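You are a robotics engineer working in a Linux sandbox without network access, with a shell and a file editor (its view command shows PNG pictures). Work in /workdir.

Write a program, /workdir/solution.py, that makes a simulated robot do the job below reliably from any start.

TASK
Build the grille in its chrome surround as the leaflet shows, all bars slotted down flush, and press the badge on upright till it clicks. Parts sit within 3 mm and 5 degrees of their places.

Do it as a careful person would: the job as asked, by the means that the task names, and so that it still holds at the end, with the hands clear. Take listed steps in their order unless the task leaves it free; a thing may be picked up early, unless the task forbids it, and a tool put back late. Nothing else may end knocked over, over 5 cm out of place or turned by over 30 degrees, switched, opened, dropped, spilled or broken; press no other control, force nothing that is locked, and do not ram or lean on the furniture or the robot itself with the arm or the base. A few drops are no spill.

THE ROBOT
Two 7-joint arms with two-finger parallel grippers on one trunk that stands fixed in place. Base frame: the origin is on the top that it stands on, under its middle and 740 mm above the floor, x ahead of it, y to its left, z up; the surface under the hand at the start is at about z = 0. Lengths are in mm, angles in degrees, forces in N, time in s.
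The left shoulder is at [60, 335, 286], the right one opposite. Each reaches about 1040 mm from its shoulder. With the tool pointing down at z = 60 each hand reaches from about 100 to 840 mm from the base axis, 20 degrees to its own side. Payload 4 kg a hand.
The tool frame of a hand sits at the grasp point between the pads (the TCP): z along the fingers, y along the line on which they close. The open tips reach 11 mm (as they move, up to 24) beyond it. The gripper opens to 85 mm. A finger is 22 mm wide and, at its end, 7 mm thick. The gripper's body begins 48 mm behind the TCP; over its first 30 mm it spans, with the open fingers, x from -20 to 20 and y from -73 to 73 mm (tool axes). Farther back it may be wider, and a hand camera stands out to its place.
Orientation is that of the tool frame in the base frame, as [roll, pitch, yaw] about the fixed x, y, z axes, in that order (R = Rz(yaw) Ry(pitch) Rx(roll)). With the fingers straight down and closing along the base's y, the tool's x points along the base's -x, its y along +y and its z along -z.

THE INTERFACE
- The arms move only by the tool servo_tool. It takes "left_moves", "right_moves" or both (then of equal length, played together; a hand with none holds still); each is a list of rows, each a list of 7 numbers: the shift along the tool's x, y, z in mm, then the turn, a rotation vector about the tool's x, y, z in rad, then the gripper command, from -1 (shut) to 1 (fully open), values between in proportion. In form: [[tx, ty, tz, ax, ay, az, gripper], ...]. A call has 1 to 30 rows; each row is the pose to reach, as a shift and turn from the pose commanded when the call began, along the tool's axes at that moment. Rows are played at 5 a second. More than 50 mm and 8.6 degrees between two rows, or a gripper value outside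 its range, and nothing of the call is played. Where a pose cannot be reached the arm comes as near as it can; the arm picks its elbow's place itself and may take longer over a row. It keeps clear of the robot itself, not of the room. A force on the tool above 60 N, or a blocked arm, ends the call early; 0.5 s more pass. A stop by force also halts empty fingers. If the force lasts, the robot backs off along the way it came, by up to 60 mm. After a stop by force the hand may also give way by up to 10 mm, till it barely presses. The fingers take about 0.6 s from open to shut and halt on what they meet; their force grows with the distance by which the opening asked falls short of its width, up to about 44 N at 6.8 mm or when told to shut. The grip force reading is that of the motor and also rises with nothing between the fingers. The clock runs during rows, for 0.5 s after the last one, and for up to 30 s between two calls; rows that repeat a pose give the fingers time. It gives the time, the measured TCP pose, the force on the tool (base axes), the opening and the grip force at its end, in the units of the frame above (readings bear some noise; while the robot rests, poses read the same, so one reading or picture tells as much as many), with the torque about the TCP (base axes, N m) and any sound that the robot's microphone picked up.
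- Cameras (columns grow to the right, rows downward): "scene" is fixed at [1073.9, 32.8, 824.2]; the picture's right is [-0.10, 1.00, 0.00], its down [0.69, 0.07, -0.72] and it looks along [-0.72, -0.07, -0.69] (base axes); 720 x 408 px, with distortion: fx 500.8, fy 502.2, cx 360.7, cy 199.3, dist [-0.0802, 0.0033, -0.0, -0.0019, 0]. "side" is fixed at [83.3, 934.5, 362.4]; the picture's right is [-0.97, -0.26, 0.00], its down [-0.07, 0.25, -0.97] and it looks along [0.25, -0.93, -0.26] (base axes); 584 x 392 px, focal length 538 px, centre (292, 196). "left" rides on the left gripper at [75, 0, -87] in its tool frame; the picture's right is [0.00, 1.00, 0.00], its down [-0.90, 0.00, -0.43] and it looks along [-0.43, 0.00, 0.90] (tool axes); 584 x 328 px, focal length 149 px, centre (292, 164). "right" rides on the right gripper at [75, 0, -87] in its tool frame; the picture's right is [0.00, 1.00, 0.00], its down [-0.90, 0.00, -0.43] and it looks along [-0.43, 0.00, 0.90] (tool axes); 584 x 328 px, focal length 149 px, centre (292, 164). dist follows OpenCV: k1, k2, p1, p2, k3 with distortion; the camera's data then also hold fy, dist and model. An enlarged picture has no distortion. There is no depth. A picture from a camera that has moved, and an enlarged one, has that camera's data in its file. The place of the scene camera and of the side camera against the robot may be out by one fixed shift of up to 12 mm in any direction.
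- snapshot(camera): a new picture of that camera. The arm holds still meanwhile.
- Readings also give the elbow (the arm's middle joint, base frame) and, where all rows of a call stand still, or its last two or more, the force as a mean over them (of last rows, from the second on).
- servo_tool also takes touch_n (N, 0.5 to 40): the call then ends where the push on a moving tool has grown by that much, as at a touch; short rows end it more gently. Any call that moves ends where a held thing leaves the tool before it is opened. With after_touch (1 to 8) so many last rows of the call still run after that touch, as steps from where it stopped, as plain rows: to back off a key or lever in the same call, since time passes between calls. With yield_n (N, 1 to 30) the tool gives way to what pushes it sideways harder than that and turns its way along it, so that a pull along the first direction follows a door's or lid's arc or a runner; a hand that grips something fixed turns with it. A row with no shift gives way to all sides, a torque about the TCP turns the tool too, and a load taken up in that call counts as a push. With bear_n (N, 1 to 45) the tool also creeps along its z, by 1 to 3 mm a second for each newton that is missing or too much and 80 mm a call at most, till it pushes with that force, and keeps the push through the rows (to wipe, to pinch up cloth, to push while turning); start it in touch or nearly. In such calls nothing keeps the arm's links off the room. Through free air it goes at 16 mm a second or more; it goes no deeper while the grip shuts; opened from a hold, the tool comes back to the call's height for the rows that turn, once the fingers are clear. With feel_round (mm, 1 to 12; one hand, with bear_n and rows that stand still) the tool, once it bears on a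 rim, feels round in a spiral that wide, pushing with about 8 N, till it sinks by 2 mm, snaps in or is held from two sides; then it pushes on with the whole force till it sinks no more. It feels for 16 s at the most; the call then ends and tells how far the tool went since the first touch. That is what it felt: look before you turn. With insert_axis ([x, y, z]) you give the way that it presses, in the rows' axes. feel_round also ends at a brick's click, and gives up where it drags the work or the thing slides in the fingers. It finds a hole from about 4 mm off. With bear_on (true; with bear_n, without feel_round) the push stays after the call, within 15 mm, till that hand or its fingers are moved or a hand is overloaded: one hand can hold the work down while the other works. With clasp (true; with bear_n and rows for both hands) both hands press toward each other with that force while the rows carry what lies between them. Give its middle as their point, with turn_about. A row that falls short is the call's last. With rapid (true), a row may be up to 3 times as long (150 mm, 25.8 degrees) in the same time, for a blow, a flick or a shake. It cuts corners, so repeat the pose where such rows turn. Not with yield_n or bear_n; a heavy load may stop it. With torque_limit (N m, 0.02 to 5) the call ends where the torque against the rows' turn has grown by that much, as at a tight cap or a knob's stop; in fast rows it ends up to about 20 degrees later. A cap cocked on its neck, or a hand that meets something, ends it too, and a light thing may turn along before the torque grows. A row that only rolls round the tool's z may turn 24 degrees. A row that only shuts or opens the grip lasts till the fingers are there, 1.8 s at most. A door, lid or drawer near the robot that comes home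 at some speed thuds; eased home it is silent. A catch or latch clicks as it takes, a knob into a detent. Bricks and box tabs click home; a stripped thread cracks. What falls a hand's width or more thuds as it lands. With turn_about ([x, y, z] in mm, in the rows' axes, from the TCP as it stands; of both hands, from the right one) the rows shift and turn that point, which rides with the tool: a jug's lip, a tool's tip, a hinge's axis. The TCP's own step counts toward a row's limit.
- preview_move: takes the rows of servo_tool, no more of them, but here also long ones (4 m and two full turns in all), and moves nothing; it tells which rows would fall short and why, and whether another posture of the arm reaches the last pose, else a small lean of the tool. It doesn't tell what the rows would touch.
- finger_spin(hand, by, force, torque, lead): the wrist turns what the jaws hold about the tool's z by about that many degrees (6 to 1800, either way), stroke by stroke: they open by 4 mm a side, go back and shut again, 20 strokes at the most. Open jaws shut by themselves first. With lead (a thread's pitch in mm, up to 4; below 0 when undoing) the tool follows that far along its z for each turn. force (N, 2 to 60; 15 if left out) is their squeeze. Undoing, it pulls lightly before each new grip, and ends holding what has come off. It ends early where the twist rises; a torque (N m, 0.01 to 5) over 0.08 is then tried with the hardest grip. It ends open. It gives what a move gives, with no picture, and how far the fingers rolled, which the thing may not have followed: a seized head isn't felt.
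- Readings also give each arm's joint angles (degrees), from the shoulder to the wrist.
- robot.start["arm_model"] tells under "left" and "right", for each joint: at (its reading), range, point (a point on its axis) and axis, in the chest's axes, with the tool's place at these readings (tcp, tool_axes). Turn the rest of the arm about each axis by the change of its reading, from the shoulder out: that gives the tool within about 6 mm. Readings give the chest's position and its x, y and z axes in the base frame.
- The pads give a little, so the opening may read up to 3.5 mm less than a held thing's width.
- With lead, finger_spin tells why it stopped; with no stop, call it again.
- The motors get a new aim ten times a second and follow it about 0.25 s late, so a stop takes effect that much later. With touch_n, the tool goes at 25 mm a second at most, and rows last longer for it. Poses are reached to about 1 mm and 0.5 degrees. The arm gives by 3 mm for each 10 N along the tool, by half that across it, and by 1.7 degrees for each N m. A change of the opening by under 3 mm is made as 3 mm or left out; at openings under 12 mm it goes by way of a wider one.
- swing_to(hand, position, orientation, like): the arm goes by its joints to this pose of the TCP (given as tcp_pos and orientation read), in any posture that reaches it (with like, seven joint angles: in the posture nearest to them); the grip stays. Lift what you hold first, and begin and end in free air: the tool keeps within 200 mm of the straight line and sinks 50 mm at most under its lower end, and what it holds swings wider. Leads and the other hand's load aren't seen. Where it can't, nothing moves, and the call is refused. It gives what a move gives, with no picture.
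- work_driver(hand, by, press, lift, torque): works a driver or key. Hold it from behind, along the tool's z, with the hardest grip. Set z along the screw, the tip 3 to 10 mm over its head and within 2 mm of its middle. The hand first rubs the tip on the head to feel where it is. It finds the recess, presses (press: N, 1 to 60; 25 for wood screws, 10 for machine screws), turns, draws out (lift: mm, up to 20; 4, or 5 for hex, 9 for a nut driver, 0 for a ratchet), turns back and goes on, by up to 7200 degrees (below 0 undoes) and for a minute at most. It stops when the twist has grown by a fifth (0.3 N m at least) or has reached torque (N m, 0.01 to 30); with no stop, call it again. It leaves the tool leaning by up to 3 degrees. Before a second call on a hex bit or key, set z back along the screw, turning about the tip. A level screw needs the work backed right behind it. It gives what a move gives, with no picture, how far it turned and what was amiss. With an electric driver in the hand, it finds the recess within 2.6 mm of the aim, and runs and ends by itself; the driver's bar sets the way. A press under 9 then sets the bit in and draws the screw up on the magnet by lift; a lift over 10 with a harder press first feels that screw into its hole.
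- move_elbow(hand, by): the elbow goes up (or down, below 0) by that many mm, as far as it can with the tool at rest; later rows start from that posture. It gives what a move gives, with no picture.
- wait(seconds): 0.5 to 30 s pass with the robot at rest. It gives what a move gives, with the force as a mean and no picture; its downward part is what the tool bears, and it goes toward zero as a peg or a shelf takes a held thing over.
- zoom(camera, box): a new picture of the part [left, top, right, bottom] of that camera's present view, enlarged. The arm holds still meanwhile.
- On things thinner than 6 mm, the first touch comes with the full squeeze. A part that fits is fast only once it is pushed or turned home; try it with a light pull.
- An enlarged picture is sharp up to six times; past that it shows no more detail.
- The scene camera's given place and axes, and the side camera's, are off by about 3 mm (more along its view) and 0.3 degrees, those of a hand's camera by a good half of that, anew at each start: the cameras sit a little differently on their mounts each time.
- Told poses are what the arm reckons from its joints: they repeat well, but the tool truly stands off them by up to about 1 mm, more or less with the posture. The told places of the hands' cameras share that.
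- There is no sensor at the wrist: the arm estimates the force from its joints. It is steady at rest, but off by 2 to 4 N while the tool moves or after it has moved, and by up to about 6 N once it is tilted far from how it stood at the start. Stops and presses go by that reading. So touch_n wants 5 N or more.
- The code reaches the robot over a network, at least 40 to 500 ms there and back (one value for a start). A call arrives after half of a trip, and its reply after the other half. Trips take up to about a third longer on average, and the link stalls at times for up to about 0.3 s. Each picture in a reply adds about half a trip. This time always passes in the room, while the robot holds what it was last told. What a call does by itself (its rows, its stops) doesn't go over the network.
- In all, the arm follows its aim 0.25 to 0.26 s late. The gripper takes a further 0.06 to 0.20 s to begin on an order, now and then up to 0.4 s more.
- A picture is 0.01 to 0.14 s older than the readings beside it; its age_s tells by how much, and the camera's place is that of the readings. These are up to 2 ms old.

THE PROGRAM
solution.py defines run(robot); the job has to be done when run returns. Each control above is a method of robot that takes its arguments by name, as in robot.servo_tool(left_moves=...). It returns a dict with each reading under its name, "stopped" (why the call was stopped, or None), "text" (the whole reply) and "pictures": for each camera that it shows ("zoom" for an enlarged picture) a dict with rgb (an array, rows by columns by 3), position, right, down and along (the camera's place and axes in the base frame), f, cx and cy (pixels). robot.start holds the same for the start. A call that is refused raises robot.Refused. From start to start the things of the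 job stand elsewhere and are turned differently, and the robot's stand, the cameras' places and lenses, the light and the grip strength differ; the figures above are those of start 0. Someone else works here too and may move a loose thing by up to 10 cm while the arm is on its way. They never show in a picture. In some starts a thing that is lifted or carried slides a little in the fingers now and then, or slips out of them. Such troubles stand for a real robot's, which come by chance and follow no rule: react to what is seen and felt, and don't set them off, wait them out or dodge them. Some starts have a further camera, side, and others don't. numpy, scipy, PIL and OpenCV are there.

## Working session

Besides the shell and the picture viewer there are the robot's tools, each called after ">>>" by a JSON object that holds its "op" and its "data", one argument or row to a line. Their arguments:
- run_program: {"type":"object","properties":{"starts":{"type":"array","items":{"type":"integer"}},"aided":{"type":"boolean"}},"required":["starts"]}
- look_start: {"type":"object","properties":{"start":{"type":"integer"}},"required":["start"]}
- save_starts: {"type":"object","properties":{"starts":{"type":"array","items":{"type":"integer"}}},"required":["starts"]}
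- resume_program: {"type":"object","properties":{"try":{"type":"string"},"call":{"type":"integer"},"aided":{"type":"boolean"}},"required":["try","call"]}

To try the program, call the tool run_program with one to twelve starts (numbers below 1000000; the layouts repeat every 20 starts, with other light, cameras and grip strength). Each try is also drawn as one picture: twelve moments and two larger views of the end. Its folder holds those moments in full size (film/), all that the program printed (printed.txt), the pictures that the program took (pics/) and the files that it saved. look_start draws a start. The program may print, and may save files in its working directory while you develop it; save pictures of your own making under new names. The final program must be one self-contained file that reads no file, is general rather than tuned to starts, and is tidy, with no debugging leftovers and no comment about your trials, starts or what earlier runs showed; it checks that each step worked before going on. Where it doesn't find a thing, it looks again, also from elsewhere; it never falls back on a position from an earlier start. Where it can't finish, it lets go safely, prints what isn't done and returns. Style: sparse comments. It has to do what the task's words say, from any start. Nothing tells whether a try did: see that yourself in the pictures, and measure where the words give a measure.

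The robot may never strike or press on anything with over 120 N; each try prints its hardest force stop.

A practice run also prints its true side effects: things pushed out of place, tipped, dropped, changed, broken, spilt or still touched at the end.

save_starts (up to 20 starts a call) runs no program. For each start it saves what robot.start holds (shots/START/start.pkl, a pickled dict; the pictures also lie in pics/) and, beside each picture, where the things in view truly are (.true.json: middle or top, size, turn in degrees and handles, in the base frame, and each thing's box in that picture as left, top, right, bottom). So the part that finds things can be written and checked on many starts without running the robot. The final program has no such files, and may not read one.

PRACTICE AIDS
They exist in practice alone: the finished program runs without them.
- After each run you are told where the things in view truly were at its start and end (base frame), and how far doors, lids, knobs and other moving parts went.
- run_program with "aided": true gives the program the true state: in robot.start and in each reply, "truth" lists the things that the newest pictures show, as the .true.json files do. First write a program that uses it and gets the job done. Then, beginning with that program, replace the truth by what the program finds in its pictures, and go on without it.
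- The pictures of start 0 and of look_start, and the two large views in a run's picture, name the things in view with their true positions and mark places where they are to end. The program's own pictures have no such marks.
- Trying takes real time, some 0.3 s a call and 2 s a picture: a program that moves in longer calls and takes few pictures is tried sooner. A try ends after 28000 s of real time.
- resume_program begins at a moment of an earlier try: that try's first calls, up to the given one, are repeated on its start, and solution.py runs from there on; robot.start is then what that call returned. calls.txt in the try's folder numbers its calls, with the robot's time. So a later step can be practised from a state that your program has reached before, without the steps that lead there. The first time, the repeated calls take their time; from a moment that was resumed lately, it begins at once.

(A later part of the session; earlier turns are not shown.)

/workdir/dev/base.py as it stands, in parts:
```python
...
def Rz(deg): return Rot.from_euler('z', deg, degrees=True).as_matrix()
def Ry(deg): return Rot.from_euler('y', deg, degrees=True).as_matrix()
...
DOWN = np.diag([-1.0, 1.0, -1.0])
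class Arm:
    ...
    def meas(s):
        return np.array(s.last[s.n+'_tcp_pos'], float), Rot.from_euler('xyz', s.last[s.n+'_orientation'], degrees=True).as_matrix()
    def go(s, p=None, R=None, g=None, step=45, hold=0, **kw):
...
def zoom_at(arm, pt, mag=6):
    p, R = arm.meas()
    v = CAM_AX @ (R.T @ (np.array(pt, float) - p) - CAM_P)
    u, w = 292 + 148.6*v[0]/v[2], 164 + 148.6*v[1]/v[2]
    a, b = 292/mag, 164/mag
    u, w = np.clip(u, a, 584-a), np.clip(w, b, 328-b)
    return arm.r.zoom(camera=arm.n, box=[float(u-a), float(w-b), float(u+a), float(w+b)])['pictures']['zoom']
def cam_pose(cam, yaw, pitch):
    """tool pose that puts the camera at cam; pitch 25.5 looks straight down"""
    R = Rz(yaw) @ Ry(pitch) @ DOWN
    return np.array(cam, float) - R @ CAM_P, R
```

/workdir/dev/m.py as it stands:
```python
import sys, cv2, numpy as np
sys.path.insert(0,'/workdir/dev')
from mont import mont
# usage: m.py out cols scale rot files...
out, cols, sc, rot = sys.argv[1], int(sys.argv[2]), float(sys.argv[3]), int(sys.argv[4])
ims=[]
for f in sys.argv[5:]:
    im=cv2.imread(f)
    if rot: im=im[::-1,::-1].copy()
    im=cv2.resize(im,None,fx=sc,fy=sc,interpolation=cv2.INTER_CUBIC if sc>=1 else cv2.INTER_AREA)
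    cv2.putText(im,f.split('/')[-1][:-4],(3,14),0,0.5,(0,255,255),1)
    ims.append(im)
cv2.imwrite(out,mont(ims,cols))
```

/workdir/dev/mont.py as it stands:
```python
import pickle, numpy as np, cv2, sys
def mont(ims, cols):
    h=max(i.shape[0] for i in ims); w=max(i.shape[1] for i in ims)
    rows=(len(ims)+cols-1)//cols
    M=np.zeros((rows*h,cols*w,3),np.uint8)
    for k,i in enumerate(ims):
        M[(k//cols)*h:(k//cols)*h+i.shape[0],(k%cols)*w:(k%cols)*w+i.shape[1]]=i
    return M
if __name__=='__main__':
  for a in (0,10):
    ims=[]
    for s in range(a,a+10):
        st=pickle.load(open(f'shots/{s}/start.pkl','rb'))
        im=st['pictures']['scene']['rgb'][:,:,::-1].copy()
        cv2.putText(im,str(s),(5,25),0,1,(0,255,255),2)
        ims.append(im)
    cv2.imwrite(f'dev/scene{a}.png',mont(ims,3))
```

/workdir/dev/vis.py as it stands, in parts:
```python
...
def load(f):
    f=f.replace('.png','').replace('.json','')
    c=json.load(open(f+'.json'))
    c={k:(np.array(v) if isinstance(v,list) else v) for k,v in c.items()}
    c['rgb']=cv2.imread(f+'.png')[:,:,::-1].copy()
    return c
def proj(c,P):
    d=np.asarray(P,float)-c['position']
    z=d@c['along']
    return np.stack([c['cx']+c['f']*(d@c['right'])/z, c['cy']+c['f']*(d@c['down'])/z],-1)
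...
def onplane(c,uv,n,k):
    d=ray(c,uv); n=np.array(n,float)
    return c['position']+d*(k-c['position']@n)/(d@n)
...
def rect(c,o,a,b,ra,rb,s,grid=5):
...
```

View /workdir/dev/a.png

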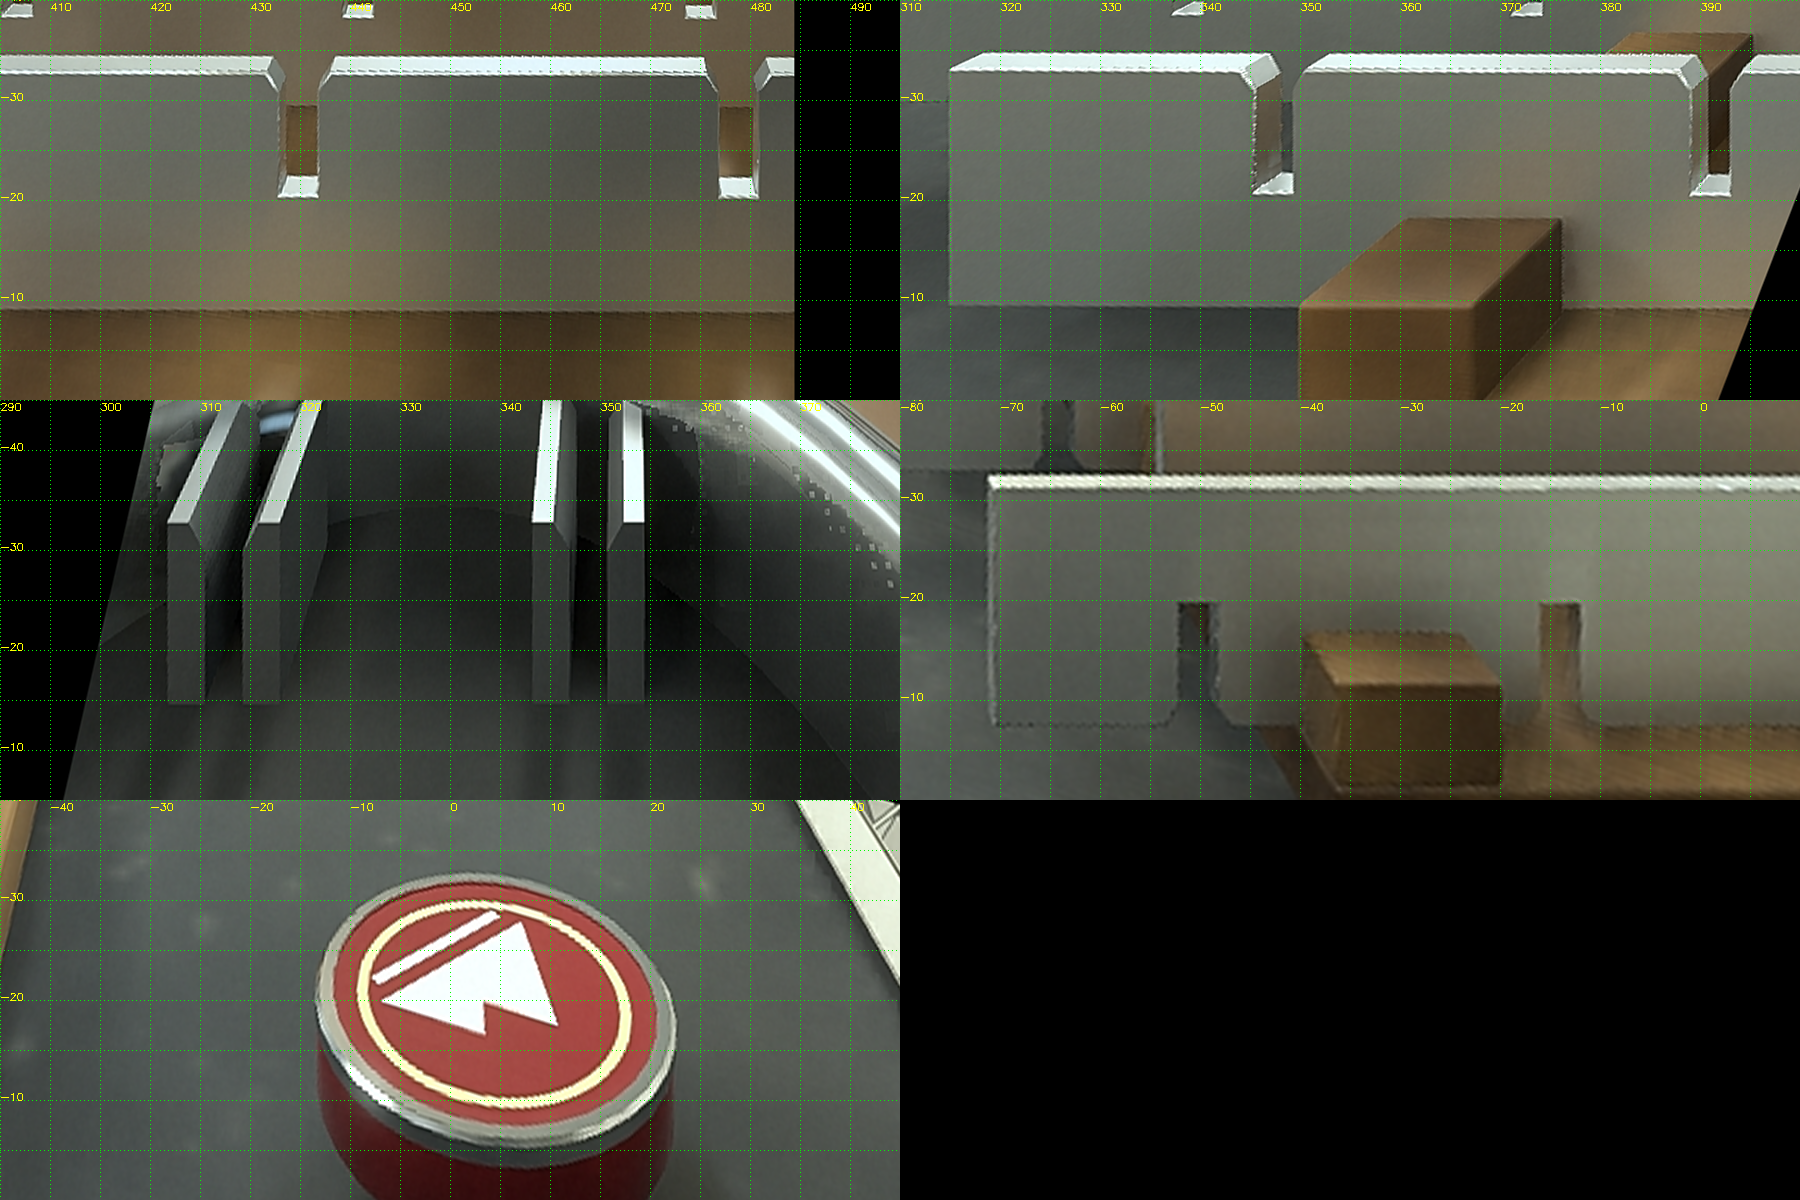

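```bash
cd /workdir; cat > dev/t2.py <<'E'
import sys; sys.path.insert(0,'dev')
from vis import *; from mont import mont
np.set_printoptions(precision=2,suppress=True)
c=load('runs/002_start0/pics/016_zoom')
for uv in [(42,1242-1176),(553,1244-1176),(39,1472-1176),(553,1476-1176)]:
    print(onplane(c,(584-uv[0],328-uv[1]),[0,0,1],14))
print(onplane(c,(584-297,328-(1226-1176)),[0,0,1],44))
import pickle
from scipy.spatial.transform import Rotation as Rot
o=[];ax=[]
for s in range(20):
    st=pickle.load(open(f'shots/{s}/start.pkl','rb'))
    for h in ('left','right'):
        m=st['arm_model'][h]; R=np.array(m['tool_axes']).T; p=np.array(m['tcp'])+st['chest position']
        c=st['pictures'][h]
        o.append(R.T@(c['position']-np.array(st[h+'_tcp_pos']))); ax.append(np.array([R.T@c[k] for k in('right','down','along')]))
np.set_printoptions(precision=4,suppress=True)
print(np.mean(o,0),np.std(o,0)); print(np.mean(ax,0),np.std(ax,0))
E
python3 dev/t2.py
cat dev/base.py > solution.py; cat >> solution.py <<'E'

def run(robot):
    np.set_printoptions(precision=2, suppress=True)
    L, R = Arm(robot, 'left'), Arm(robot, 'right')
    def show(a, tag):
        p, M = a.meas()
        print(tag, 'err', p-a.p, np.degrees(Rot.from_matrix(M@a.R.T).as_rotvec()), a.last[a.n+'_joint angles'], a.last[a.n+'_contact_force'], a.last['stopped'], a.last.get(a.n+" joints allow a turn about the tool's z of"))
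    S = [[240, -190, 14], [240, 190, 14], [430, -190, 14], [430, 190, 14]]
    for A, B, sg in ((R, L, -1), (L, R, 1)):
        B.go([380, -sg*450, 300], Rz(0) @ DOWN if B is L else B.R); show(B, 'park')
        for yaw, pos in ((0, [400, 0, 170]), (90, [335, 60, 170]), (180, [270, 0, 170]), (270, [335, -60, 170])):
            y = sg*yaw
            pos = [pos[0], pos[1]*sg, pos[2]]
            A.go(pos, Rz(y) @ Ry(15) @ DOWN); show(A, 'cal %d' % y)
            for s in S: zoom_at(A, s, 6)
            zoom_at(A, [428, 0, 44], 6)
        A.go([335, 0, 170], Rz(sg*180) @ DOWN); show(A, 'mid')
        A.go([335, 0, 90], Rz(sg*180) @ DOWN); show(A, 'low')
        for d in ([.3, 0, 0], [.3, 0, 0], [.3, 0, 0], [-.5, 0, 0], [-.5, 0, 0], [0, .5, 0], [0, .5, 0], [0, -1, 0], [0, 0, -10], [0, 0, -10], [0, 0, 0], [0, 0, 20]):
            A.go(A.p + d); show(A, str(d))
        A.go([335, 0, 200], Rz(sg*90) @ DOWN)
        A.go([335, 0, 200], DOWN)
    L.go([335, 80, 150], Rz(90) @ DOWN, g=-1)
    R.go([335, -200, 200], Rz(45) @ DOWN)
    R.go(*cam_pose([335, -330, 250], 90, -40)); show(R, 'look')
    zoom_at(R, [335, 80, 230], 2.5)
    L.go([335, 80, 150], Rz(180) @ DOWN, g=-0.6)
    zoom_at(R, [335, 80, 230], 2.5)
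    zoom_at(R, [335, 80, 170], 6)
    L.go([335, 80, 150], Rz(90) @ DOWN, g=-0.6)
    zoom_at(R, [335, 80, 170], 6)
E
```

```text
[432.09 209.42  14.  ]
[ 431.07 -216.52   14.  ]
[240.82 209.31  14.  ]
[ 239.4  -214.94   14.  ]
[433.88  -3.42  44.  ]
[ 75.2989  -0.1841 -87.1251] [0.1826 0.2088 0.1823]
[[-0.0002  1.     -0.0005]
 [-0.9026 -0.0004 -0.4305]
 [-0.4305  0.0003  0.9026]] [[0.0009 0.     0.0009]
 [0.0002 0.0009 0.0005]
 [0.0005 0.0009 0.0002]]
```

>>> {"op": "run_program", "data": {
  "starts": [0],
  "aided": true
}}

```text
start 0: the program ran to its end; ended at 117 s after 91 calls; force stops 0; side effects: none; picture: runs/005_start0/film.png
truly, at the start (base frame, mm): long grille bar middle [461.0, -306.0, 20.0], turned 0.0 degrees; long grille bar middle [461.0, -339.0, 20.0], turned 0.0 degrees; long grille bar middle [461.0, -372.0, 20.0], turned 0.0 degrees; long grille bar middle [461.0, -405.0, 20.0], turned 0.0 degrees; grille cross bar middle [257.0, 369.0, 20.0], turned -20.0 degrees; grille cross bar middle [246.0, 338.0, 20.0], turned -20.0 degrees; grille cross bar middle [234.0, 307.0, 20.0], turned -20.0 degrees; grille cross bar middle [223.0, 276.0, 20.0], turned -20.0 degrees; grille cross bar middle [522.0, 347.0, 20.0], turned 12.0 degrees; grille cross bar middle [528.0, 315.0, 20.0], turned 12.0 degrees; grille cross bar middle [535.0, 282.0, 20.0], turned 12.0 degrees; grille cross bar middle [542.0, 250.0, 20.0], turned 12.0 degrees; grille badge middle [497.0, 109.0, 11.0], turned -145.0 degrees; drilled block middle [505.0, -170.0, 9.0], turned -90.0 degrees; slotted block middle [461.0, -355.0, 9.0], turned 0.0 degrees; grille leaflet middle [646.0, -3.0, 133.0], turned -89.0 degrees
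truly, at the end (base frame, mm): long grille bar middle [461.0, -306.0, 20.0], turned 0.0 degrees; long grille bar middle [461.0, -339.0, 20.0], turned 0.0 degrees; long grille bar middle [461.0, -372.0, 20.0], turned 0.0 degrees; long grille bar middle [461.0, -405.0, 20.0], turned 0.0 degrees; grille cross bar middle [257.0, 369.0, 20.0], turned -20.0 degrees; grille cross bar middle [246.0, 338.0, 20.0], turned -20.0 degrees; grille cross bar middle [234.0, 307.0, 20.0], turned -20.0 degrees; grille cross bar middle [223.0, 276.0, 20.0], turned -20.0 degrees; grille cross bar middle [522.0, 347.0, 20.0], turned 12.0 degrees; grille cross bar middle [528.0, 315.0, 20.0], turned 12.0 degrees; grille cross bar middle [535.0, 282.0, 20.0], turned 12.0 degrees; grille cross bar middle [542.0, 250.0, 20.0], turned 12.0 degrees; grille badge middle [497.0, 109.0, 11.0], turned -145.0 degrees; drilled block middle [505.0, -170.0, 9.0], turned -90.0 degrees; slotted block middle [461.0, -355.0, 9.0], turned 0.0 degrees; slotted block middle [240.0, 323.0, 9.0], turned -20.0 degrees
4, -1.0, -0.4] None [360.0, -50.0]
cal 0 err [0.5 0.6 0.6] [ 0.1  -0.2   0.07] [10.7, 49.2, -54.1, 79.3, 26.2, 77.8, 115.9] [-0.5, 0.3, -0.2] None [90.0, -360.0]
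cal 90 err [-0.4  0.  -0.5] [ 0.    0.19 -0.15] [3.4, 20.3, -39.3, 118.5, 1.9, 36.0, 48.9] [-1.6, 0.2, -0.6] None [190.0, -290.0]
cal 180 err [-0.5 -0.7 -0.5] [-0.1  -0.    0.27] [82.9, 18.0, 18.3, 116.6, 12.5, 40.8, -75.2] [-0.8, -0.2, -1.9] None [310.0, -150.0]
cal 270 err [ 0.   0.  -0.7] [-0.   -0.1  -0.13] [78.7, 41.9, 34.7, 79.2, -12.8, 76.6, -134.8] [-0.6, 0.7, -0.5] None [360.0, -80.0]
mid err [ 0.6 -0.   0.1] [-0.  0.  0.] [57.4, 25.0, 10.4, 101.9, -5.5, 53.6, -44.7] [-1.3, 0.0, -0.4] None [290.0, -190.0]
low err [-0.6  0.3 -0.5] [0.2 0.1 0.1] [56.3, 32.8, 8.9, 107.5, -7.3, 40.5, -43.3] [-1.3, -0.2, -1.5] None [280.0, -180.0]
[0.3, 0, 0] err [-0.8  0.1  0. ] [0.1 0.  0.1] [56.3, 32.7, 8.9, 107.5, -7.3, 40.5, -43.3] [-1.3, -0.3, -1.6] None [280.0, -180.0]
[0.3, 0, 0] err [0.2 0.1 0.1] [0.1 0.  0.1] [56.2, 32.8, 8.9, 107.4, -7.3, 40.5, -43.2] [-0.9, 0.3, -0.8] None [280.0, -180.0]
[0.3, 0, 0] err [-0.2  0.1  0.1] [0.1 0.  0.1] [56.2, 32.8, 8.9, 107.4, -7.3, 40.5, -43.2] [-1.0, 0.3, -0.8] None [280.0, -180.0]
[-0.5, 0, 0] err [0.3 0.1 0.1] [0.1 0.  0.1] [56.2, 32.8, 8.9, 107.4, -7.3, 40.5, -43.2] [-0.9, 0.3, -0.8] None [280.0, -180.0]
[-0.5, 0, 0] err [-0.4  0.2 -0.2] [0.1 0.  0.1] [56.3, 32.7, 8.9, 107.5, -7.3, 40.5, -43.3] [-0.9, 0.5, -0.3] None [280.0, -180.0]
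[0, 0.5, 0] err [-0.3 -0.3 -0.1] [0.1 0.  0.1] [56.3, 32.7, 8.9, 107.5, -7.3, 40.5, -43.3] [-0.9, 0.5, -0.2] None [280.0, -180.0]
[0, 0.5, 0] err [-0.3 -0.8 -0.1] [0.1 0.  0.1] [56.3, 32.7, 8.9, 107.5, -7.3, 40.5, -43.3] [-0.9, 0.4, -0.2] None [280.0, -180.0]
[0, -1, 0] err [-0.3  0.2 -0.1] [0.1 0.  0.1] [56.3, 32.7, 8.9, 107.5, -7.3, 40.5, -43.3] [-1.0, 0.4, -0.2] None [280.0, -180.0]
[0, 0, -10] err [-0.3  0.1 -0.3] [ 0.2 -0.   0. ] [56.1, 33.9, 8.6, 107.9, -7.5, 39.0, -43.1] [-1.7, -0.7, -0.2] None [280.0, -180.0]
[0, 0, -10] err [ 0.3 -0.4  0.2] [ 0.1 -0.   0. ] [55.9, 35.0, 8.4, 108.2, -7.8, 37.5, -42.9] [-1.7, 0.3, 0.3] None [280.0, -180.0]
[0, 0, 0] err [ 0.2 -0.4  0.4] [ 0.1 -0.   0. ] [55.9, 34.9, 8.4, 108.2, -7.8, 37.5, -42.9] [-1.8, 0.3, 0.2] None [280.0, -180.0]
[0, 0, 20] err [-0.3 -0.5  0. ] [0.1 0.  0.1] [56.3, 32.7, 8.8, 107.4, -7.2, 40.5, -43.4] [-0.7, -0.7, -1.3] None [280.0, -180.0]
look err [ 0.4  -0.78  0.54] [0.2  0.15 0.03] [-41.0, 98.6, -147.1, 126.1, 59.7, 99.3, 175.5] [-0.2, -2.1, -1.3] None [360.0, -10.0]
```

```bash
cd /workdir; head -20 runs/005_start0/printed.txt; F=($(ls runs/005_start0/pics/*.png | grep -v 000_)); echo ${#F[@]}; python3 dev/m.py dev/a.png 2 1.3 1 ${F[@]:40:4}; python3 dev/m.py dev/b.png 5 0.5 0 ${F[@]:0:40}
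```

```text
park err [ 0.6 -0.7  0.1] [-0.  0. -0.] [-80.2, 21.9, -80.5, 100.3, 22.2, 76.8, 175.2] [-1.8, -0.1, -0.8] None [50.0, -360.0]
cal 0 err [ 0.3 -1.   0.8] [-0.  -0.1 -0.2] [15.2, 44.8, -42.6, 79.7, 17.5, 75.0, 122.9] [2.8, -1.5, 0.4] None [360.0, -90.0]
cal -90 err [ 0.1  0.4 -0.2] [ 0.1  -0.19  0.05] [12.3, 17.8, -27.5, 119.1, -6.2, 35.7, 56.8] [1.5, -0.3, -2.5] None [290.0, -190.0]
cal -180 err [-0.2 -0.2  0.8] [-0.1  -0.1  -0.03] [93.2, 19.0, 31.5, 116.9, 5.9, 40.3, -67.9] [1.2, -1.1, -0.3] None [150.0, -310.0]
cal -270 err [-0.4  0.6  0.2] [-0.2  -0.1  -0.07] [85.0, 45.3, 47.7, 79.2, -21.2, 79.2, -127.8] [1.2, -0.3, 0.1] None [80.0, -360.0]
mid err [-0.6 -0.2  0.1] [ 0.1 -0.2  0. ] [66.3, 25.5, 22.7, 102.7, -11.7, 53.9, -38.7] [1.0, -0.8, -0.3] None [190.0, -290.0]
low err [-0.3 -0.5  0.4] [-0.  -0.2 -0.2] [63.5, 33.2, 19.3, 108.0, -15.8, 41.2, -35.4] [1.3, -1.0, 0.7] None [180.0, -280.0]
[0.3, 0, 0] err [-0.4 -0.2  0.3] [ 0.1 -0.2 -0.2] [63.5, 33.2, 19.2, 108.0, -15.8, 41.1, -35.4] [1.4, -1.1, 0.9] None [180.0, -280.0]
[0.3, 0, 0] err [-0.2  0.1  0.3] [ 0.1 -0.2 -0.2] [63.4, 33.2, 19.2, 107.9, -15.8, 41.2, -35.3] [1.5, -0.9, 0.7] None [180.0, -280.0]
[0.3, 0, 0] err [-0.1  0.   0.1] [ 0.1 -0.2 -0.2] [63.4, 33.3, 19.2, 107.9, -15.8, 41.2, -35.3] [1.4, -0.9, 0.9] None [180.0, -280.0]
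[-0.5, 0, 0] err [0.4 0.  0.2] [ 0.1 -0.2 -0.2] [63.4, 33.3, 19.2, 107.9, -15.8, 41.2, -35.3] [1.4, -1.0, 0.9] None [180.0, -280.0]
[-0.5, 0, 0] err [-0.   0.   0.3] [ 0.1 -0.2 -0.2] [63.5, 33.2, 19.2, 108.0, -15.8, 41.2, -35.4] [1.5, -0.6, 0.8] None [180.0, -280.0]
[0, 0.5, 0] err [-0.3  0.6  0. ] [ 0.1 -0.2 -0.2] [63.6, 33.3, 19.2, 107.9, -15.8, 41.2, -35.5] [1.5, -0.3, 0.5] None [180.0, -280.0]
[0, 0.5, 0] err [-0.2  0.   0. ] [ 0.1 -0.2 -0.2] [63.6, 33.3, 19.2, 107.9, -15.8, 41.2, -35.5] [1.6, -0.2, 0.5] None [180.0, -280.0]
[0, -1, 0] err [-0.  -0.1  0. ] [ 0.1 -0.2 -0.2] [63.5, 33.2, 19.2, 108.0, -15.8, 41.1, -35.4] [1.5, 0.0, 0.1] None [180.0, -280.0]
[0, 0, -10] err [-0.5  0.1 -0.2] [ 0.1 -0.2 -0.2] [63.1, 34.3, 18.7, 108.5, -16.3, 39.6, -35.0] [3.0, 0.4, 0.8] None [180.0, -280.0]
[0, 0, -10] err [-0.  -0.3  0.3] [-0.  -0.2 -0.2] [62.6, 35.4, 18.1, 108.9, -16.8, 38.1, -34.5] [1.8, 0.4, 0.4] None [180.0, -280.0]
[0, 0, 0] err [-0.1 -0.   0.4] [ 0.1 -0.2 -0.2] [62.6, 35.4, 18.1, 108.9, -16.8, 38.1, -34.5] [1.9, 0.6, 0.4] None [180.0, -280.0]
[0, 0, 20] err [ 0.2 -0.1  0.5] [ 0.2 -0.3 -0.1] [63.3, 33.1, 19.0, 108.0, -15.6, 41.1, -35.5] [2.1, -0.4, -1.1] None [180.0, -280.0]
park err [-0.1 -0.2  0.2] [-0.  -0.3 -0.1] [-80.9, 21.9, -80.8, 100.5, 22.2, 76.6, 175.4] [1.4, -1.0, -0.4] None [360.0, -50.0]
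44
```

View /workdir/dev/a.png

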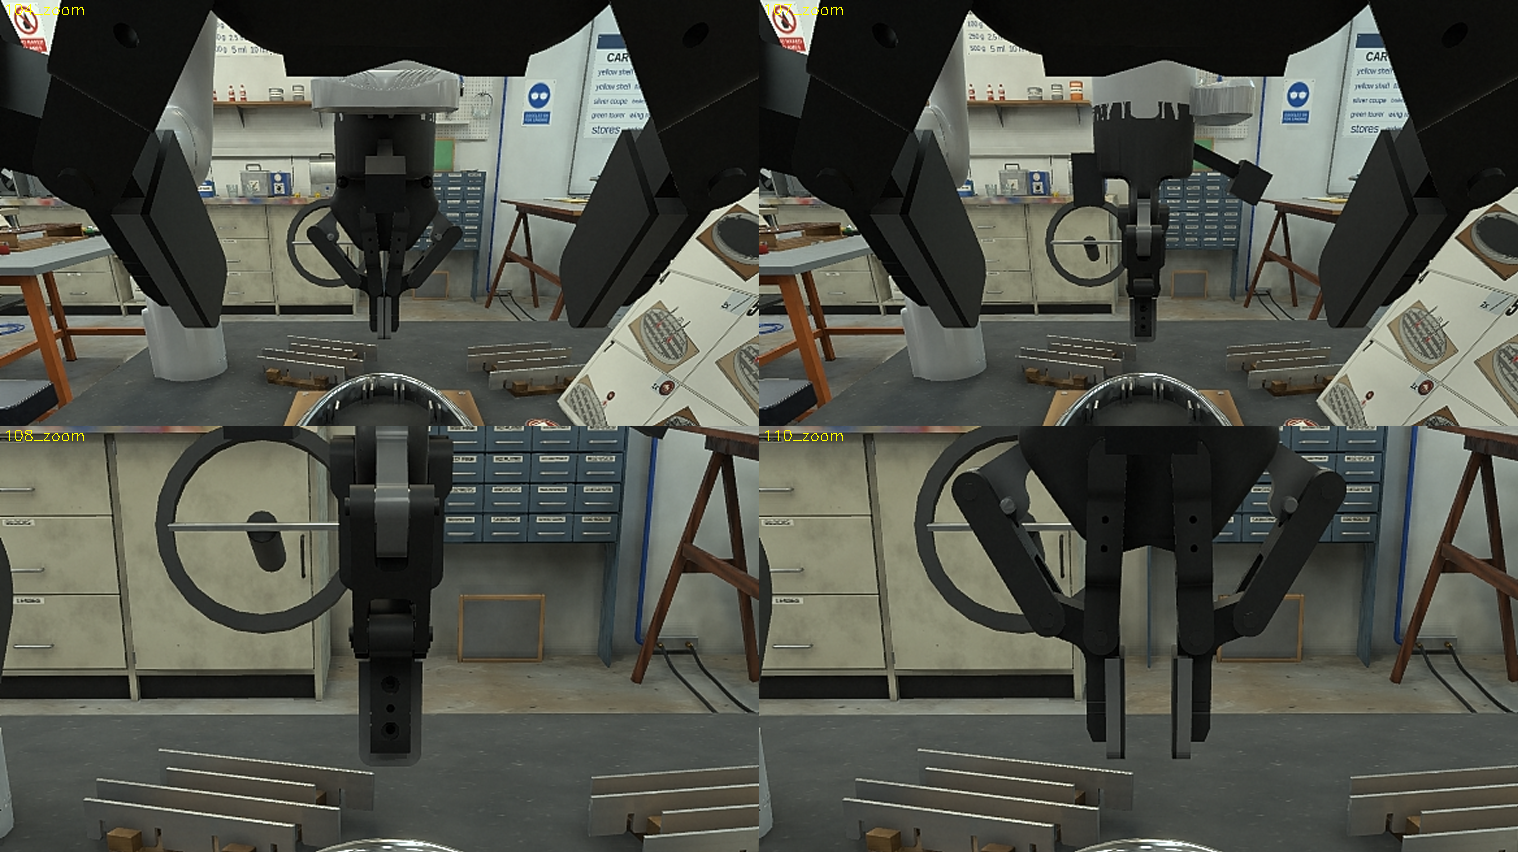

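View /workdir/dev/b.png

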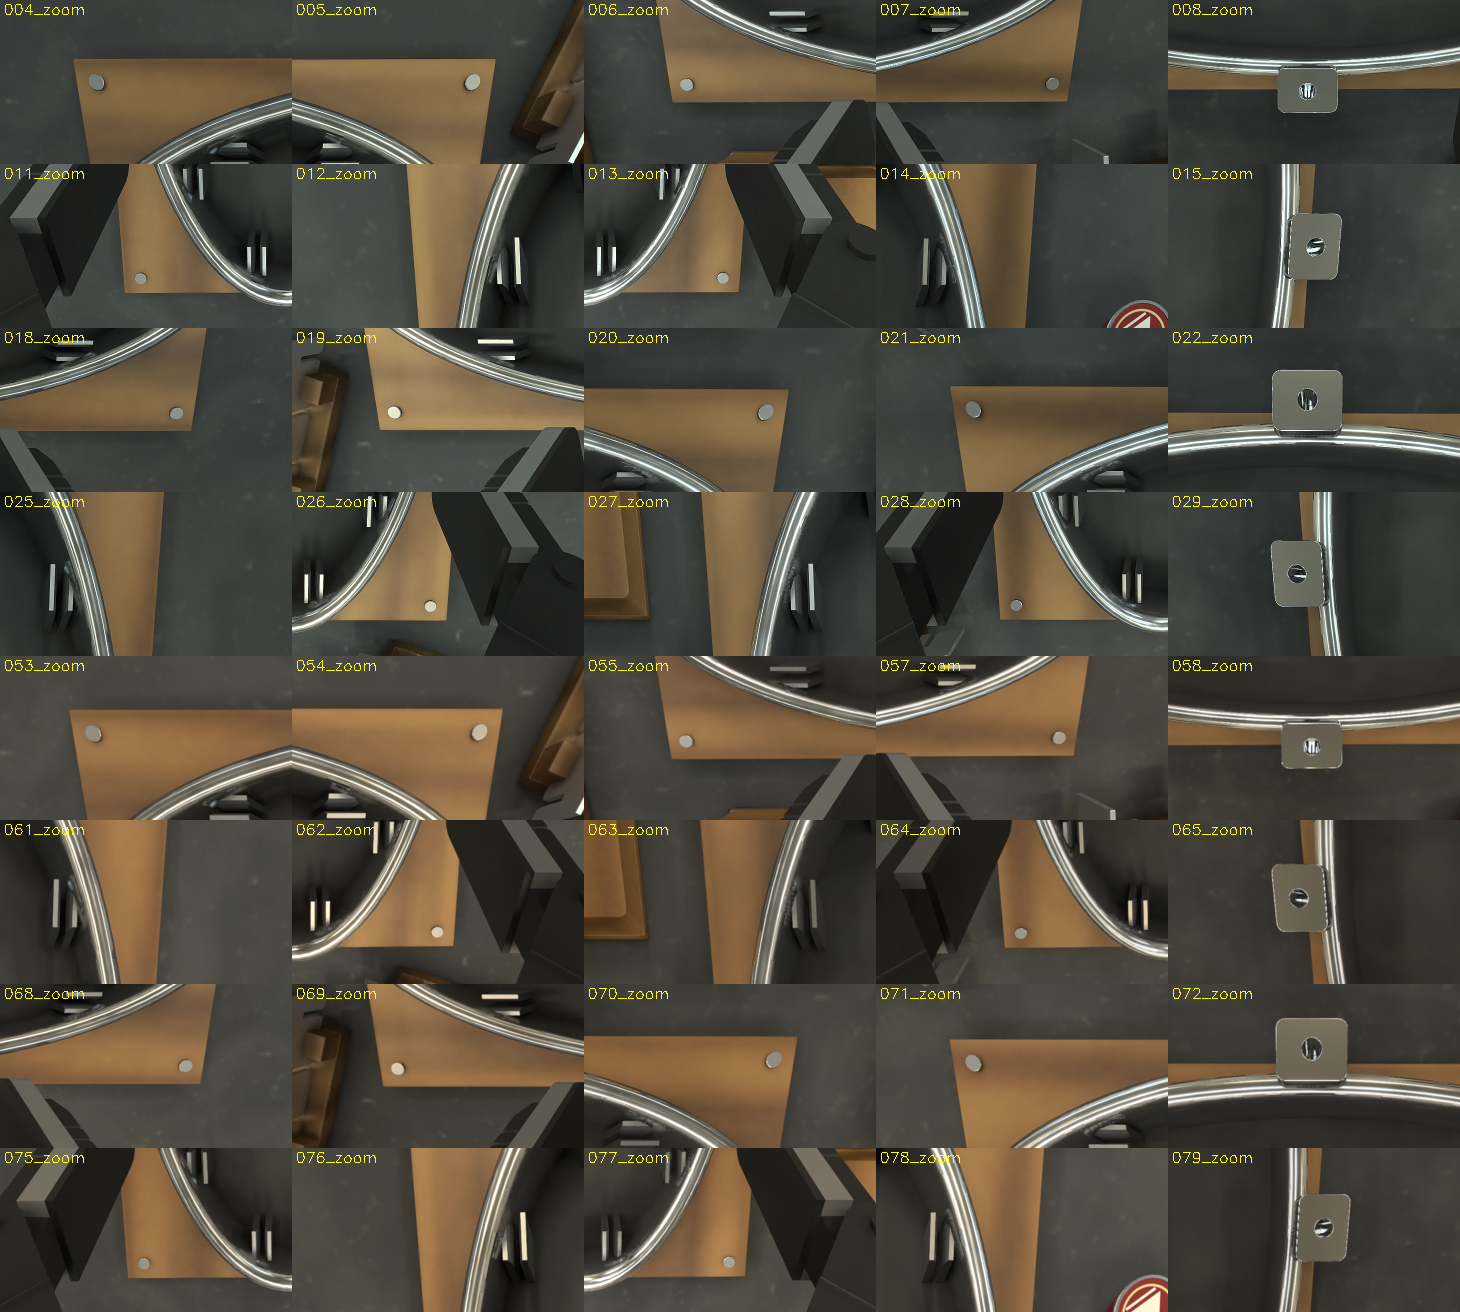

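```bash
cd /workdir; cat > dev/t3.py <<'E'
import sys; sys.path.insert(0,'dev')
from vis import *; from mont import mont
from scipy.optimize import least_squares
from scipy.spatial.transform import Rotation as Rot
np.set_printoptions(precision=2,suppress=True,linewidth=150)
F=sorted(f for f in glob.glob('runs/005_start0/pics/*.png') if '000_' not in f)[:40]
S=np.array([[240,-211,15],[240,211,15],[430,-211,15],[430,211,15]],float)
def screw(c,P):
    s=4;h=12
    uv=proj(c,P)
    if not (20<uv[0]<564 and 20<uv[1]<308): return None
    im=rect(c,P,[1,0,0],[0,1,0],(-h,h),(-h,h),s,0)[:,:,::-1].astype(np.float32)
    w=(im[...,0]-im[...,2])/(im.sum(2)+15)
    k=np.hypot(*np.mgrid[-26:27,-26:27])/s
    K=(k<3.3)/(k<3.3).sum()-((k>5)&(k<6.5))/((k>5)&(k<6.5)).sum()
    r=cv2.filter2D(w,-1,K.astype(np.float32))
    j,i=np.unravel_index(r.argmin(),r.shape)
    Y,X=np.mgrid[:w.shape[0],:w.shape[1]]
    for _ in range(3):
        d=np.hypot(X-i,Y-j)/s
        lo,hi=np.median(w[d<2.5]),np.median(w[(d>5.5)&(d<7)])
        m=np.clip((hi-w)/(hi-lo)*2-.5,0,1)*(d<6)
        i,j=(m*X).sum()/m.sum(),(m*Y).sum()/m.sum()
    Q=P+[i/s-h,j/s-h,0]
    return proj(c,Q),Q,np.sqrt(m.sum()/np.pi)/s
obs=[]
for n,f in enumerate(F):
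    if n%5==4: continue
    c=load(f);r=screw(c,S[n%5])
    if r: obs.append((n//20,n%5,c,r[0],(n%20)//5)); 
def cam(c,x):
    M=np.array([c['right'],c['down'],c['along']])
    d=dict(c); d['position']=c['position']+M.T@x[:3]
    M=(M.T@Rot.from_rotvec(np.radians(x[3:6])).as_matrix()).T
    d['right'],d['down'],d['along']=M
    return d
def res(x,obs,prior=True):
    P=x[12:24].reshape(4,3)
    r=[(proj(cam(c,x[6*a:6*a+6]),P[k])-uv)*np.linalg.norm(P[k]-c['position'])/c['f'] for a,k,c,uv,v in obs]
    return np.concatenate(r+[x[:12]*0.01])
s=least_squares(res,np.r_[np.zeros(12),S.ravel()],args=(obs,))
print(s.x[:12].reshape(2,6)); print(s.x[12:].reshape(4,3))
for o,r in zip(obs,s.fun[:-12].reshape(-1,2)): print(o[0],o[4],o[1],r)
for a in (0,1):
    s=least_squares(res,np.r_[np.zeros(12),S.ravel()],args=([o for o in obs if o[0]==a],))
    print(s.x[6*a:6*a+6]); print(s.x[12:].reshape(4,3), s.fun[:-12].std())
E
python3 dev/t3.py
```

```text
[[  3.56   9.4  -61.89  -0.01   0.54  -2.43]
 [  1.47  10.05 -59.39  -0.08   0.54  -2.27]]
[[ 258.48 -190.99  106.98]
 [ 242.34  184.21  105.96]
 [ 426.95 -183.08  108.19]
 [ 411.58  190.82  106.75]]
0 0 0 [-0.49  0.07]
0 0 1 [-0.57  0.43]
0 0 2 [-0.23  0.14]
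0 0 3 [-0.65  0.09]
0 1 0 [0.13 0.5 ]
0 1 2 [0.  0.4]
0 2 0 [ 0.38 -0.31]
0 2 1 [ 0.67 -0.14]
0 2 2 [ 0.66 -0.58]
0 2 3 [ 0.52 -0.29]
0 3 1 [-0.32 -0.21]
0 3 3 [-0.14  0.01]
1 0 0 [ 0.41 -0.29]
1 0 1 [ 0.7  -0.48]
1 0 2 [ 0.46 -0.5 ]
1 0 3 [ 0.3  -0.09]
1 1 1 [0.1  0.59]
1 1 3 [0.38 0.39]
1 2 0 [-0.79  0.06]
1 2 1 [-0.17  0.17]
1 2 2 [-0.74  0.25]
1 2 3 [-0.51  0.15]
1 3 0 [ 0.02 -0.11]
1 3 2 [-0.1   0.01]
[ 3.84  1.32 -6.66  0.06  0.11 -0.5 ]
[[ 240.78 -213.13   20.41]
 [ 237.88  211.47   21.13]
 [ 433.05 -213.18   18.76]
 [ 428.65  212.22   22.09]] 0.06786236401497502
[  1.73   4.88 -20.78  -0.     0.8   -3.52]
[[ 254.07 -217.15   39.83]
 [ 226.56  204.47   38.6 ]
 [ 443.41 -204.     41.22]
 [ 416.5   215.92   39.82]] 0.1256588285578601
```

```bash
cd /workdir; cat >> dev/t3.py <<'E'
print('----')
def pts(x):
    c,s_=np.cos(np.radians(x[2])),np.sin(np.radians(x[2]))
    L=np.array([[-1,-1],[-1,1],[1,-1],[1,1]])*x[4:6]
    return np.c_[L@np.array([[c,s_],[-s_,c]])+x[:2],np.full(4,x[3])]
def res2(x,obs):
    P=pts(x[6:])
    r=[(proj(cam(c,x[:6]),P[k])-uv)*np.linalg.norm(P[k]-c['position'])/c['f']/0.2 for a,k,c,uv,v in obs]
    return np.concatenate(r+[x[:3]/2,x[3:6]/0.17,[(x[9]-15)/1]])
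for a in (0,1):
  for views in ((0,1,2,3),(0,2),(1,3),(0,1),(2,1)):
    s=least_squares(res2,np.r_[np.zeros(6),335,0,0,15,95,211],args=([o for o in obs if o[0]==a and o[4] in views],))
    print(a,views,s.x[:6],s.x[6:],'rms %.2f'%(s.fun[:-7].std()*.2))
E
python3 dev/t3.py | sed -n '/----/,$p'
```

```text
----
0 (0, 1, 2, 3) [ 3.65  0.01 -0.06  0.05  0.03 -0.  ] [335.04   0.17  -0.08  15.01  95.34 211.57] rms 0.11
0 (0, 2) [3.42 0.02 0.06 0.06 0.05 0.01] [335.01   0.2   -0.08  15.02  95.3  211.48] rms 0.09
0 (1, 3) [2.63 0.   0.03 0.   0.15 0.03] [335.14   0.09  -0.2   15.01  95.38 211.8 ] rms 0.02
0 (0, 1) [3.58 0.25 0.05 0.09 0.04 0.01] [335.03   0.23  -0.08  15.    95.32 211.55] rms 0.05
0 (2, 1) [ 3.47 -0.23  0.05  0.02  0.05  0.02] [335.07   0.16  -0.1   15.02  95.29 211.44] rms 0.05
1 (0, 1, 2, 3) [ 1.1   1.27  0.25 -0.01  0.1  -0.01] [335.42  -0.68   0.12  15.11  96.3  213.66] rms 0.23
1 (0, 2) [ 0.72  1.23  0.44 -0.01  0.13  0.03] [335.47  -0.72   0.09  15.09  96.24 213.52] rms 0.21
1 (1, 3) [ 1.51 -0.01  0.01  0.    0.08  0.02] [335.27  -0.55   0.15  15.    96.32 212.37] rms 0.08
1 (0, 1) [0.34 1.57 0.39 0.03 0.22 0.04] [335.55  -0.41   0.1   15.02  96.25 213.58] rms 0.05
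1 (2, 1) [ 1.08  0.86  0.2  -0.07  0.07  0.02] [335.57  -0.61   0.1   15.02  96.36 213.79] rms 0.11
```

```bash
cd /workdir; cat > dev/core.py <<'E'
import cv2
import numpy as np
from scipy import ndimage
from scipy.optimize import least_squares
from scipy.spatial.transform import Rotation

X, Y, Z = np.eye(3)
DOWN = np.diag([-1.0, 1.0, -1.0])

# The hand: camera mount in the tool frame, and lengths along the tool.
MOUNT = np.array([75.3, 0.0, -87.1])
MOUNT_AXES = np.array([[0, 1, 0], [-0.9026, 0, -0.4305], [-0.4305, 0, 0.9026]])
TIP = 24.0
WRIST = 309.5
OPEN = 85.0


def turn(axis, degrees):
    return Rotation.from_rotvec(np.radians(degrees) * np.asarray(axis, float)).as_matrix()


def heading(degrees):
    return np.array([np.cos(np.radians(degrees)), np.sin(np.radians(degrees)), 0.0])


def bearing(v):
    return float(np.degrees(np.arctan2(v[1], v[0])))


def wrap(degrees, period=360.0):
    return (degrees + period / 2) % period - period / 2


def at_height(p, z):
    return np.array([p[0], p[1], z], float)


def attitude(yaw, pitch=0.0):
    """Tool axes: fingers down, the camera on the side opposite to yaw; pitch tips them toward it."""
    return turn(Z, yaw) @ turn(Y, pitch) @ DOWN


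class View:
    """A picture with its camera; trim corrects the camera's place (mm) and axes (degrees)."""

    def __init__(self, picture, trim=np.zeros(6)):
        self.picture = picture
        self.rgb = picture["rgb"]
        axes = np.array([picture["right"], picture["down"], picture["along"]], float)
        self.position = np.asarray(picture["position"], float) + trim[:3] @ axes
        self.axes = Rotation.from_rotvec(np.radians(trim[3:])).as_matrix().T @ axes
        self.f = picture["f"]
        self.centre = np.array([picture["cx"], picture["cy"]])

    def project(self, points):
        v = (np.asarray(points, float) - self.position) @ self.axes.T
        return self.centre + self.f * v[..., :2] / np.maximum(v[..., 2:], 1e-3)

    def ray(self, pixel):
        v = np.append((np.asarray(pixel) - self.centre) / self.f, 1.0) @ self.axes
        return v / np.linalg.norm(v)

    def shows(self, points, margin=1.0):
        uv = self.project(points)
        size = np.array(self.rgb.shape[1::-1])
        return np.all((uv > margin) & (uv < size - margin), axis=-1)

    def sample(self, points):
        uv = (self.project(points) - 0.5).astype(np.float32)
        return cv2.remap(self.rgb.astype(np.float32), uv[..., 0], uv[..., 1], cv2.INTER_LINEAR,
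                         borderMode=cv2.BORDER_REPLICATE)


def grid(origin, axis_a, a, axis_b, b):
    """Points of a plane; a runs along the columns, b down the rows."""
    return origin + np.asarray(a)[None, :, None] * axis_a + np.asarray(b)[:, None, None] * axis_b


class Arm:
    def __init__(self, robot, name):
        self.robot, self.name = robot, name
        self.side = 1 if name == "left" else -1
        start = robot.start
        self.shoulder = np.array(start["chest position"]) + start["arm_model"][name]["point"][1]
        self.trim = np.zeros(6)
        self.opening = OPEN
        self.yaw = 0.0
        self.read(start)
        expected = self.easy_yaw(self.p) - self.side * self.joints[6]
        self.yaw = expected + wrap(self.yaw - expected)

    def read(self, reply):
        self.reply = reply
        self.p = np.array(reply[self.name + "_tcp_pos"], float)
        self.R = Rotation.from_euler("xyz", reply[self.name + "_orientation"], degrees=True).as_matrix()
        self.yaw += wrap(bearing(self.R[:, 1]) - 90 - self.yaw)
        self.force = np.array(reply[self.name + "_contact_force"], float)
        self.width = reply[self.name + "_grip_width"]
        self.joints = reply[self.name + "_joint angles"]

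    def easy_yaw(self, p):
        """The yaw at which the last joint stands mid-range."""
        return bearing(np.asarray(p) - self.shoulder) + 180 * self.side

    def nearest_yaw(self, p, yaw, period=360.0):
        easy = self.easy_yaw(p)
        return easy + wrap(yaw - easy, period)

    def reaches(self, p, yaw=0.0, pitch=0.0):
        wrist = np.asarray(p) - WRIST * attitude(yaw, pitch)[:, 2]
        return 256 < np.linalg.norm(wrist - self.shoulder) < 715

    def play(self, rows, **options):
        command = 2 * self.opening / OPEN - 1
        rows = [[float(v) for v in row] + [command] for row in rows]
        self.read(self.robot.servo_tool(**{self.name + "_moves": rows}, **options))
        return self.reply["stopped"]

    def row(self, p, R):
        return np.r_[self.R.T @ (p - self.p), Rotation.from_matrix(self.R.T @ R).as_rotvec()]

    def move(self, p, yaw=None, pitch=0.0, step=40.0, R=None, **options):
        """Go straight to p, turning to the unwrapped yaw. Gives the reason of a stop, if any."""
        yaw = self.yaw if yaw is None else yaw
        R = attitude(yaw, pitch) if R is None else R
        p0, yaw0, p = self.p, self.yaw, np.asarray(p, float)
        tilt0 = turn(Z, -yaw0) @ self.R
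        lean = Rotation.from_matrix(turn(Z, -yaw) @ R @ tilt0.T).as_rotvec()
        swing = np.hypot(yaw - yaw0, np.degrees(np.linalg.norm(lean)))
        n = int(np.ceil(max(np.linalg.norm(p - p0) / step, swing / min(7.5, step / 4 + 1), 1)))
        shares = np.arange(1, n + 1) / n
        for part in np.array_split(shares, int(np.ceil(max(n / 30, swing / 165)))):
            rows = [self.row(p0 + t * (p - p0),
                             turn(Z, yaw0 + t * (yaw - yaw0)) @ Rotation.from_rotvec(t * lean).as_matrix() @ tilt0)
                    for t in part]
            stopped = self.play(rows, **options)
            if stopped:
                return stopped
        return None

    def grip(self, opening):
        self.opening = opening
        self.play([np.zeros(6)] * 3)

    def look(self, points, limit=6.0):
        """An enlarged picture that holds these points, as far as the camera sees them."""
        v = (((np.reshape(points, (-1, 3)) - self.p) @ self.R) - MOUNT) @ MOUNT_AXES.T
        camera = self.robot.start["pictures"][self.name]
        size = np.array(camera["rgb"].shape[1::-1], float)
        uv = [camera["cx"], camera["cy"]] + camera["f"] * v[:, :2] / np.maximum(v[:, 2:], 1.0)
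        uv = np.clip(uv, 0, size)
        low, high = uv.min(0), uv.max(0)
        half = size / 2 * np.clip(((high - low) / size).max(), 1 / limit, 1)
        middle = np.clip((low + high) / 2, half, size - half)
        box = [float(v) for v in np.r_[middle - half, middle + half]]
        return View(self.robot.zoom(camera=self.name, box=box)["pictures"]["zoom"], self.trim)
E
cat > dev/debug.py <<'E'


import pickle as _pk
class _Log:
    def __init__(s, robot):
        s._r = robot; s.start = robot.start; s.Refused = robot.Refused; s.n = 0; s.truth = robot.start.get('truth')
        s.f = open('log.txt', 'w')
    def __getattr__(s, name):
        fn = getattr(s._r, name)
        def call(**kw):
            r = fn(**kw); s.n += 1
            if name in ('zoom', 'snapshot'):
                s.truth = r.get('truth')
                s.f.write('%d %s %s\n' % (s.n, name, kw['camera']))
                if s.truth: s.f.write('    T ' + '; '.join('%s %s L%d y%d t%d' % (t['name'].replace('grille ', '')[:5], t['centre'], t['size'][0], t['yaw'], t['tilt']) for t in (s.truth['things'] if isinstance(s.truth, dict) else s.truth) if t['centre'][2] > 34 or t['tilt'] and 'leaf' not in t['name']) + '\n')
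            elif 'clock' in r:
                h = kw.get('hand') or ('left' if 'left_moves' in kw else 'right')
                o = {k: v for k, v in kw.items() if not k.endswith('moves')}
                extra = [l for l in r['text'].split('\n') if not l.startswith(('left', 'right', 'chest', 'clock'))]
                s.f.write('%d %s %.1f %s p%s o%s F%s w%s g%s j%s %s %s %s\n' % (s.n, name[:5], r['clock'], h[0], r[h+'_tcp_pos'], r[h+'_orientation'], r[h+'_contact_force'], r[h+'_grip_width'], r[h+'_finger_force'], [round(j) for j in r[h+'_joint angles']], o or '', r['stopped'] or '', extra or ''))
            s.f.flush()
            return r
        return call
_run = run
def run(robot):
    np.set_printoptions(precision=2, suppress=True, linewidth=160)
    _run(_Log(robot))
E
cat > dev/e1.py <<'E'


def run(robot):
    L, R = Arm(robot, 'left'), Arm(robot, 'right')
    print(L.yaw, R.yaw, L.joints, R.joints)
    for A in (L, R):
        A.move(at_height(A.p, 330), A.yaw)
        p = [420, 450*A.side, 330]
        A.move(p, A.nearest_yaw(p, 180))
    for A in (L, R):
        for x, y in ((510, 330), (300, 330), (330, 50)):
            p = np.array([x, y*A.side-50, 320.])
            A.move(p, A.nearest_yaw(p, 180))
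            v = A.look([p+[190, 0, -290], p+[-190, 0, -290]])
            c = v.picture; print(A.R.T@(c['position']-A.p), A.R.T@c['along']*100, v.f)
        p = [420, 450*A.side, 330]
        A.move(p, A.nearest_yaw(p, 180))
E
cat dev/core.py dev/e1.py dev/debug.py > solution.py
```

```text
(no output)
```

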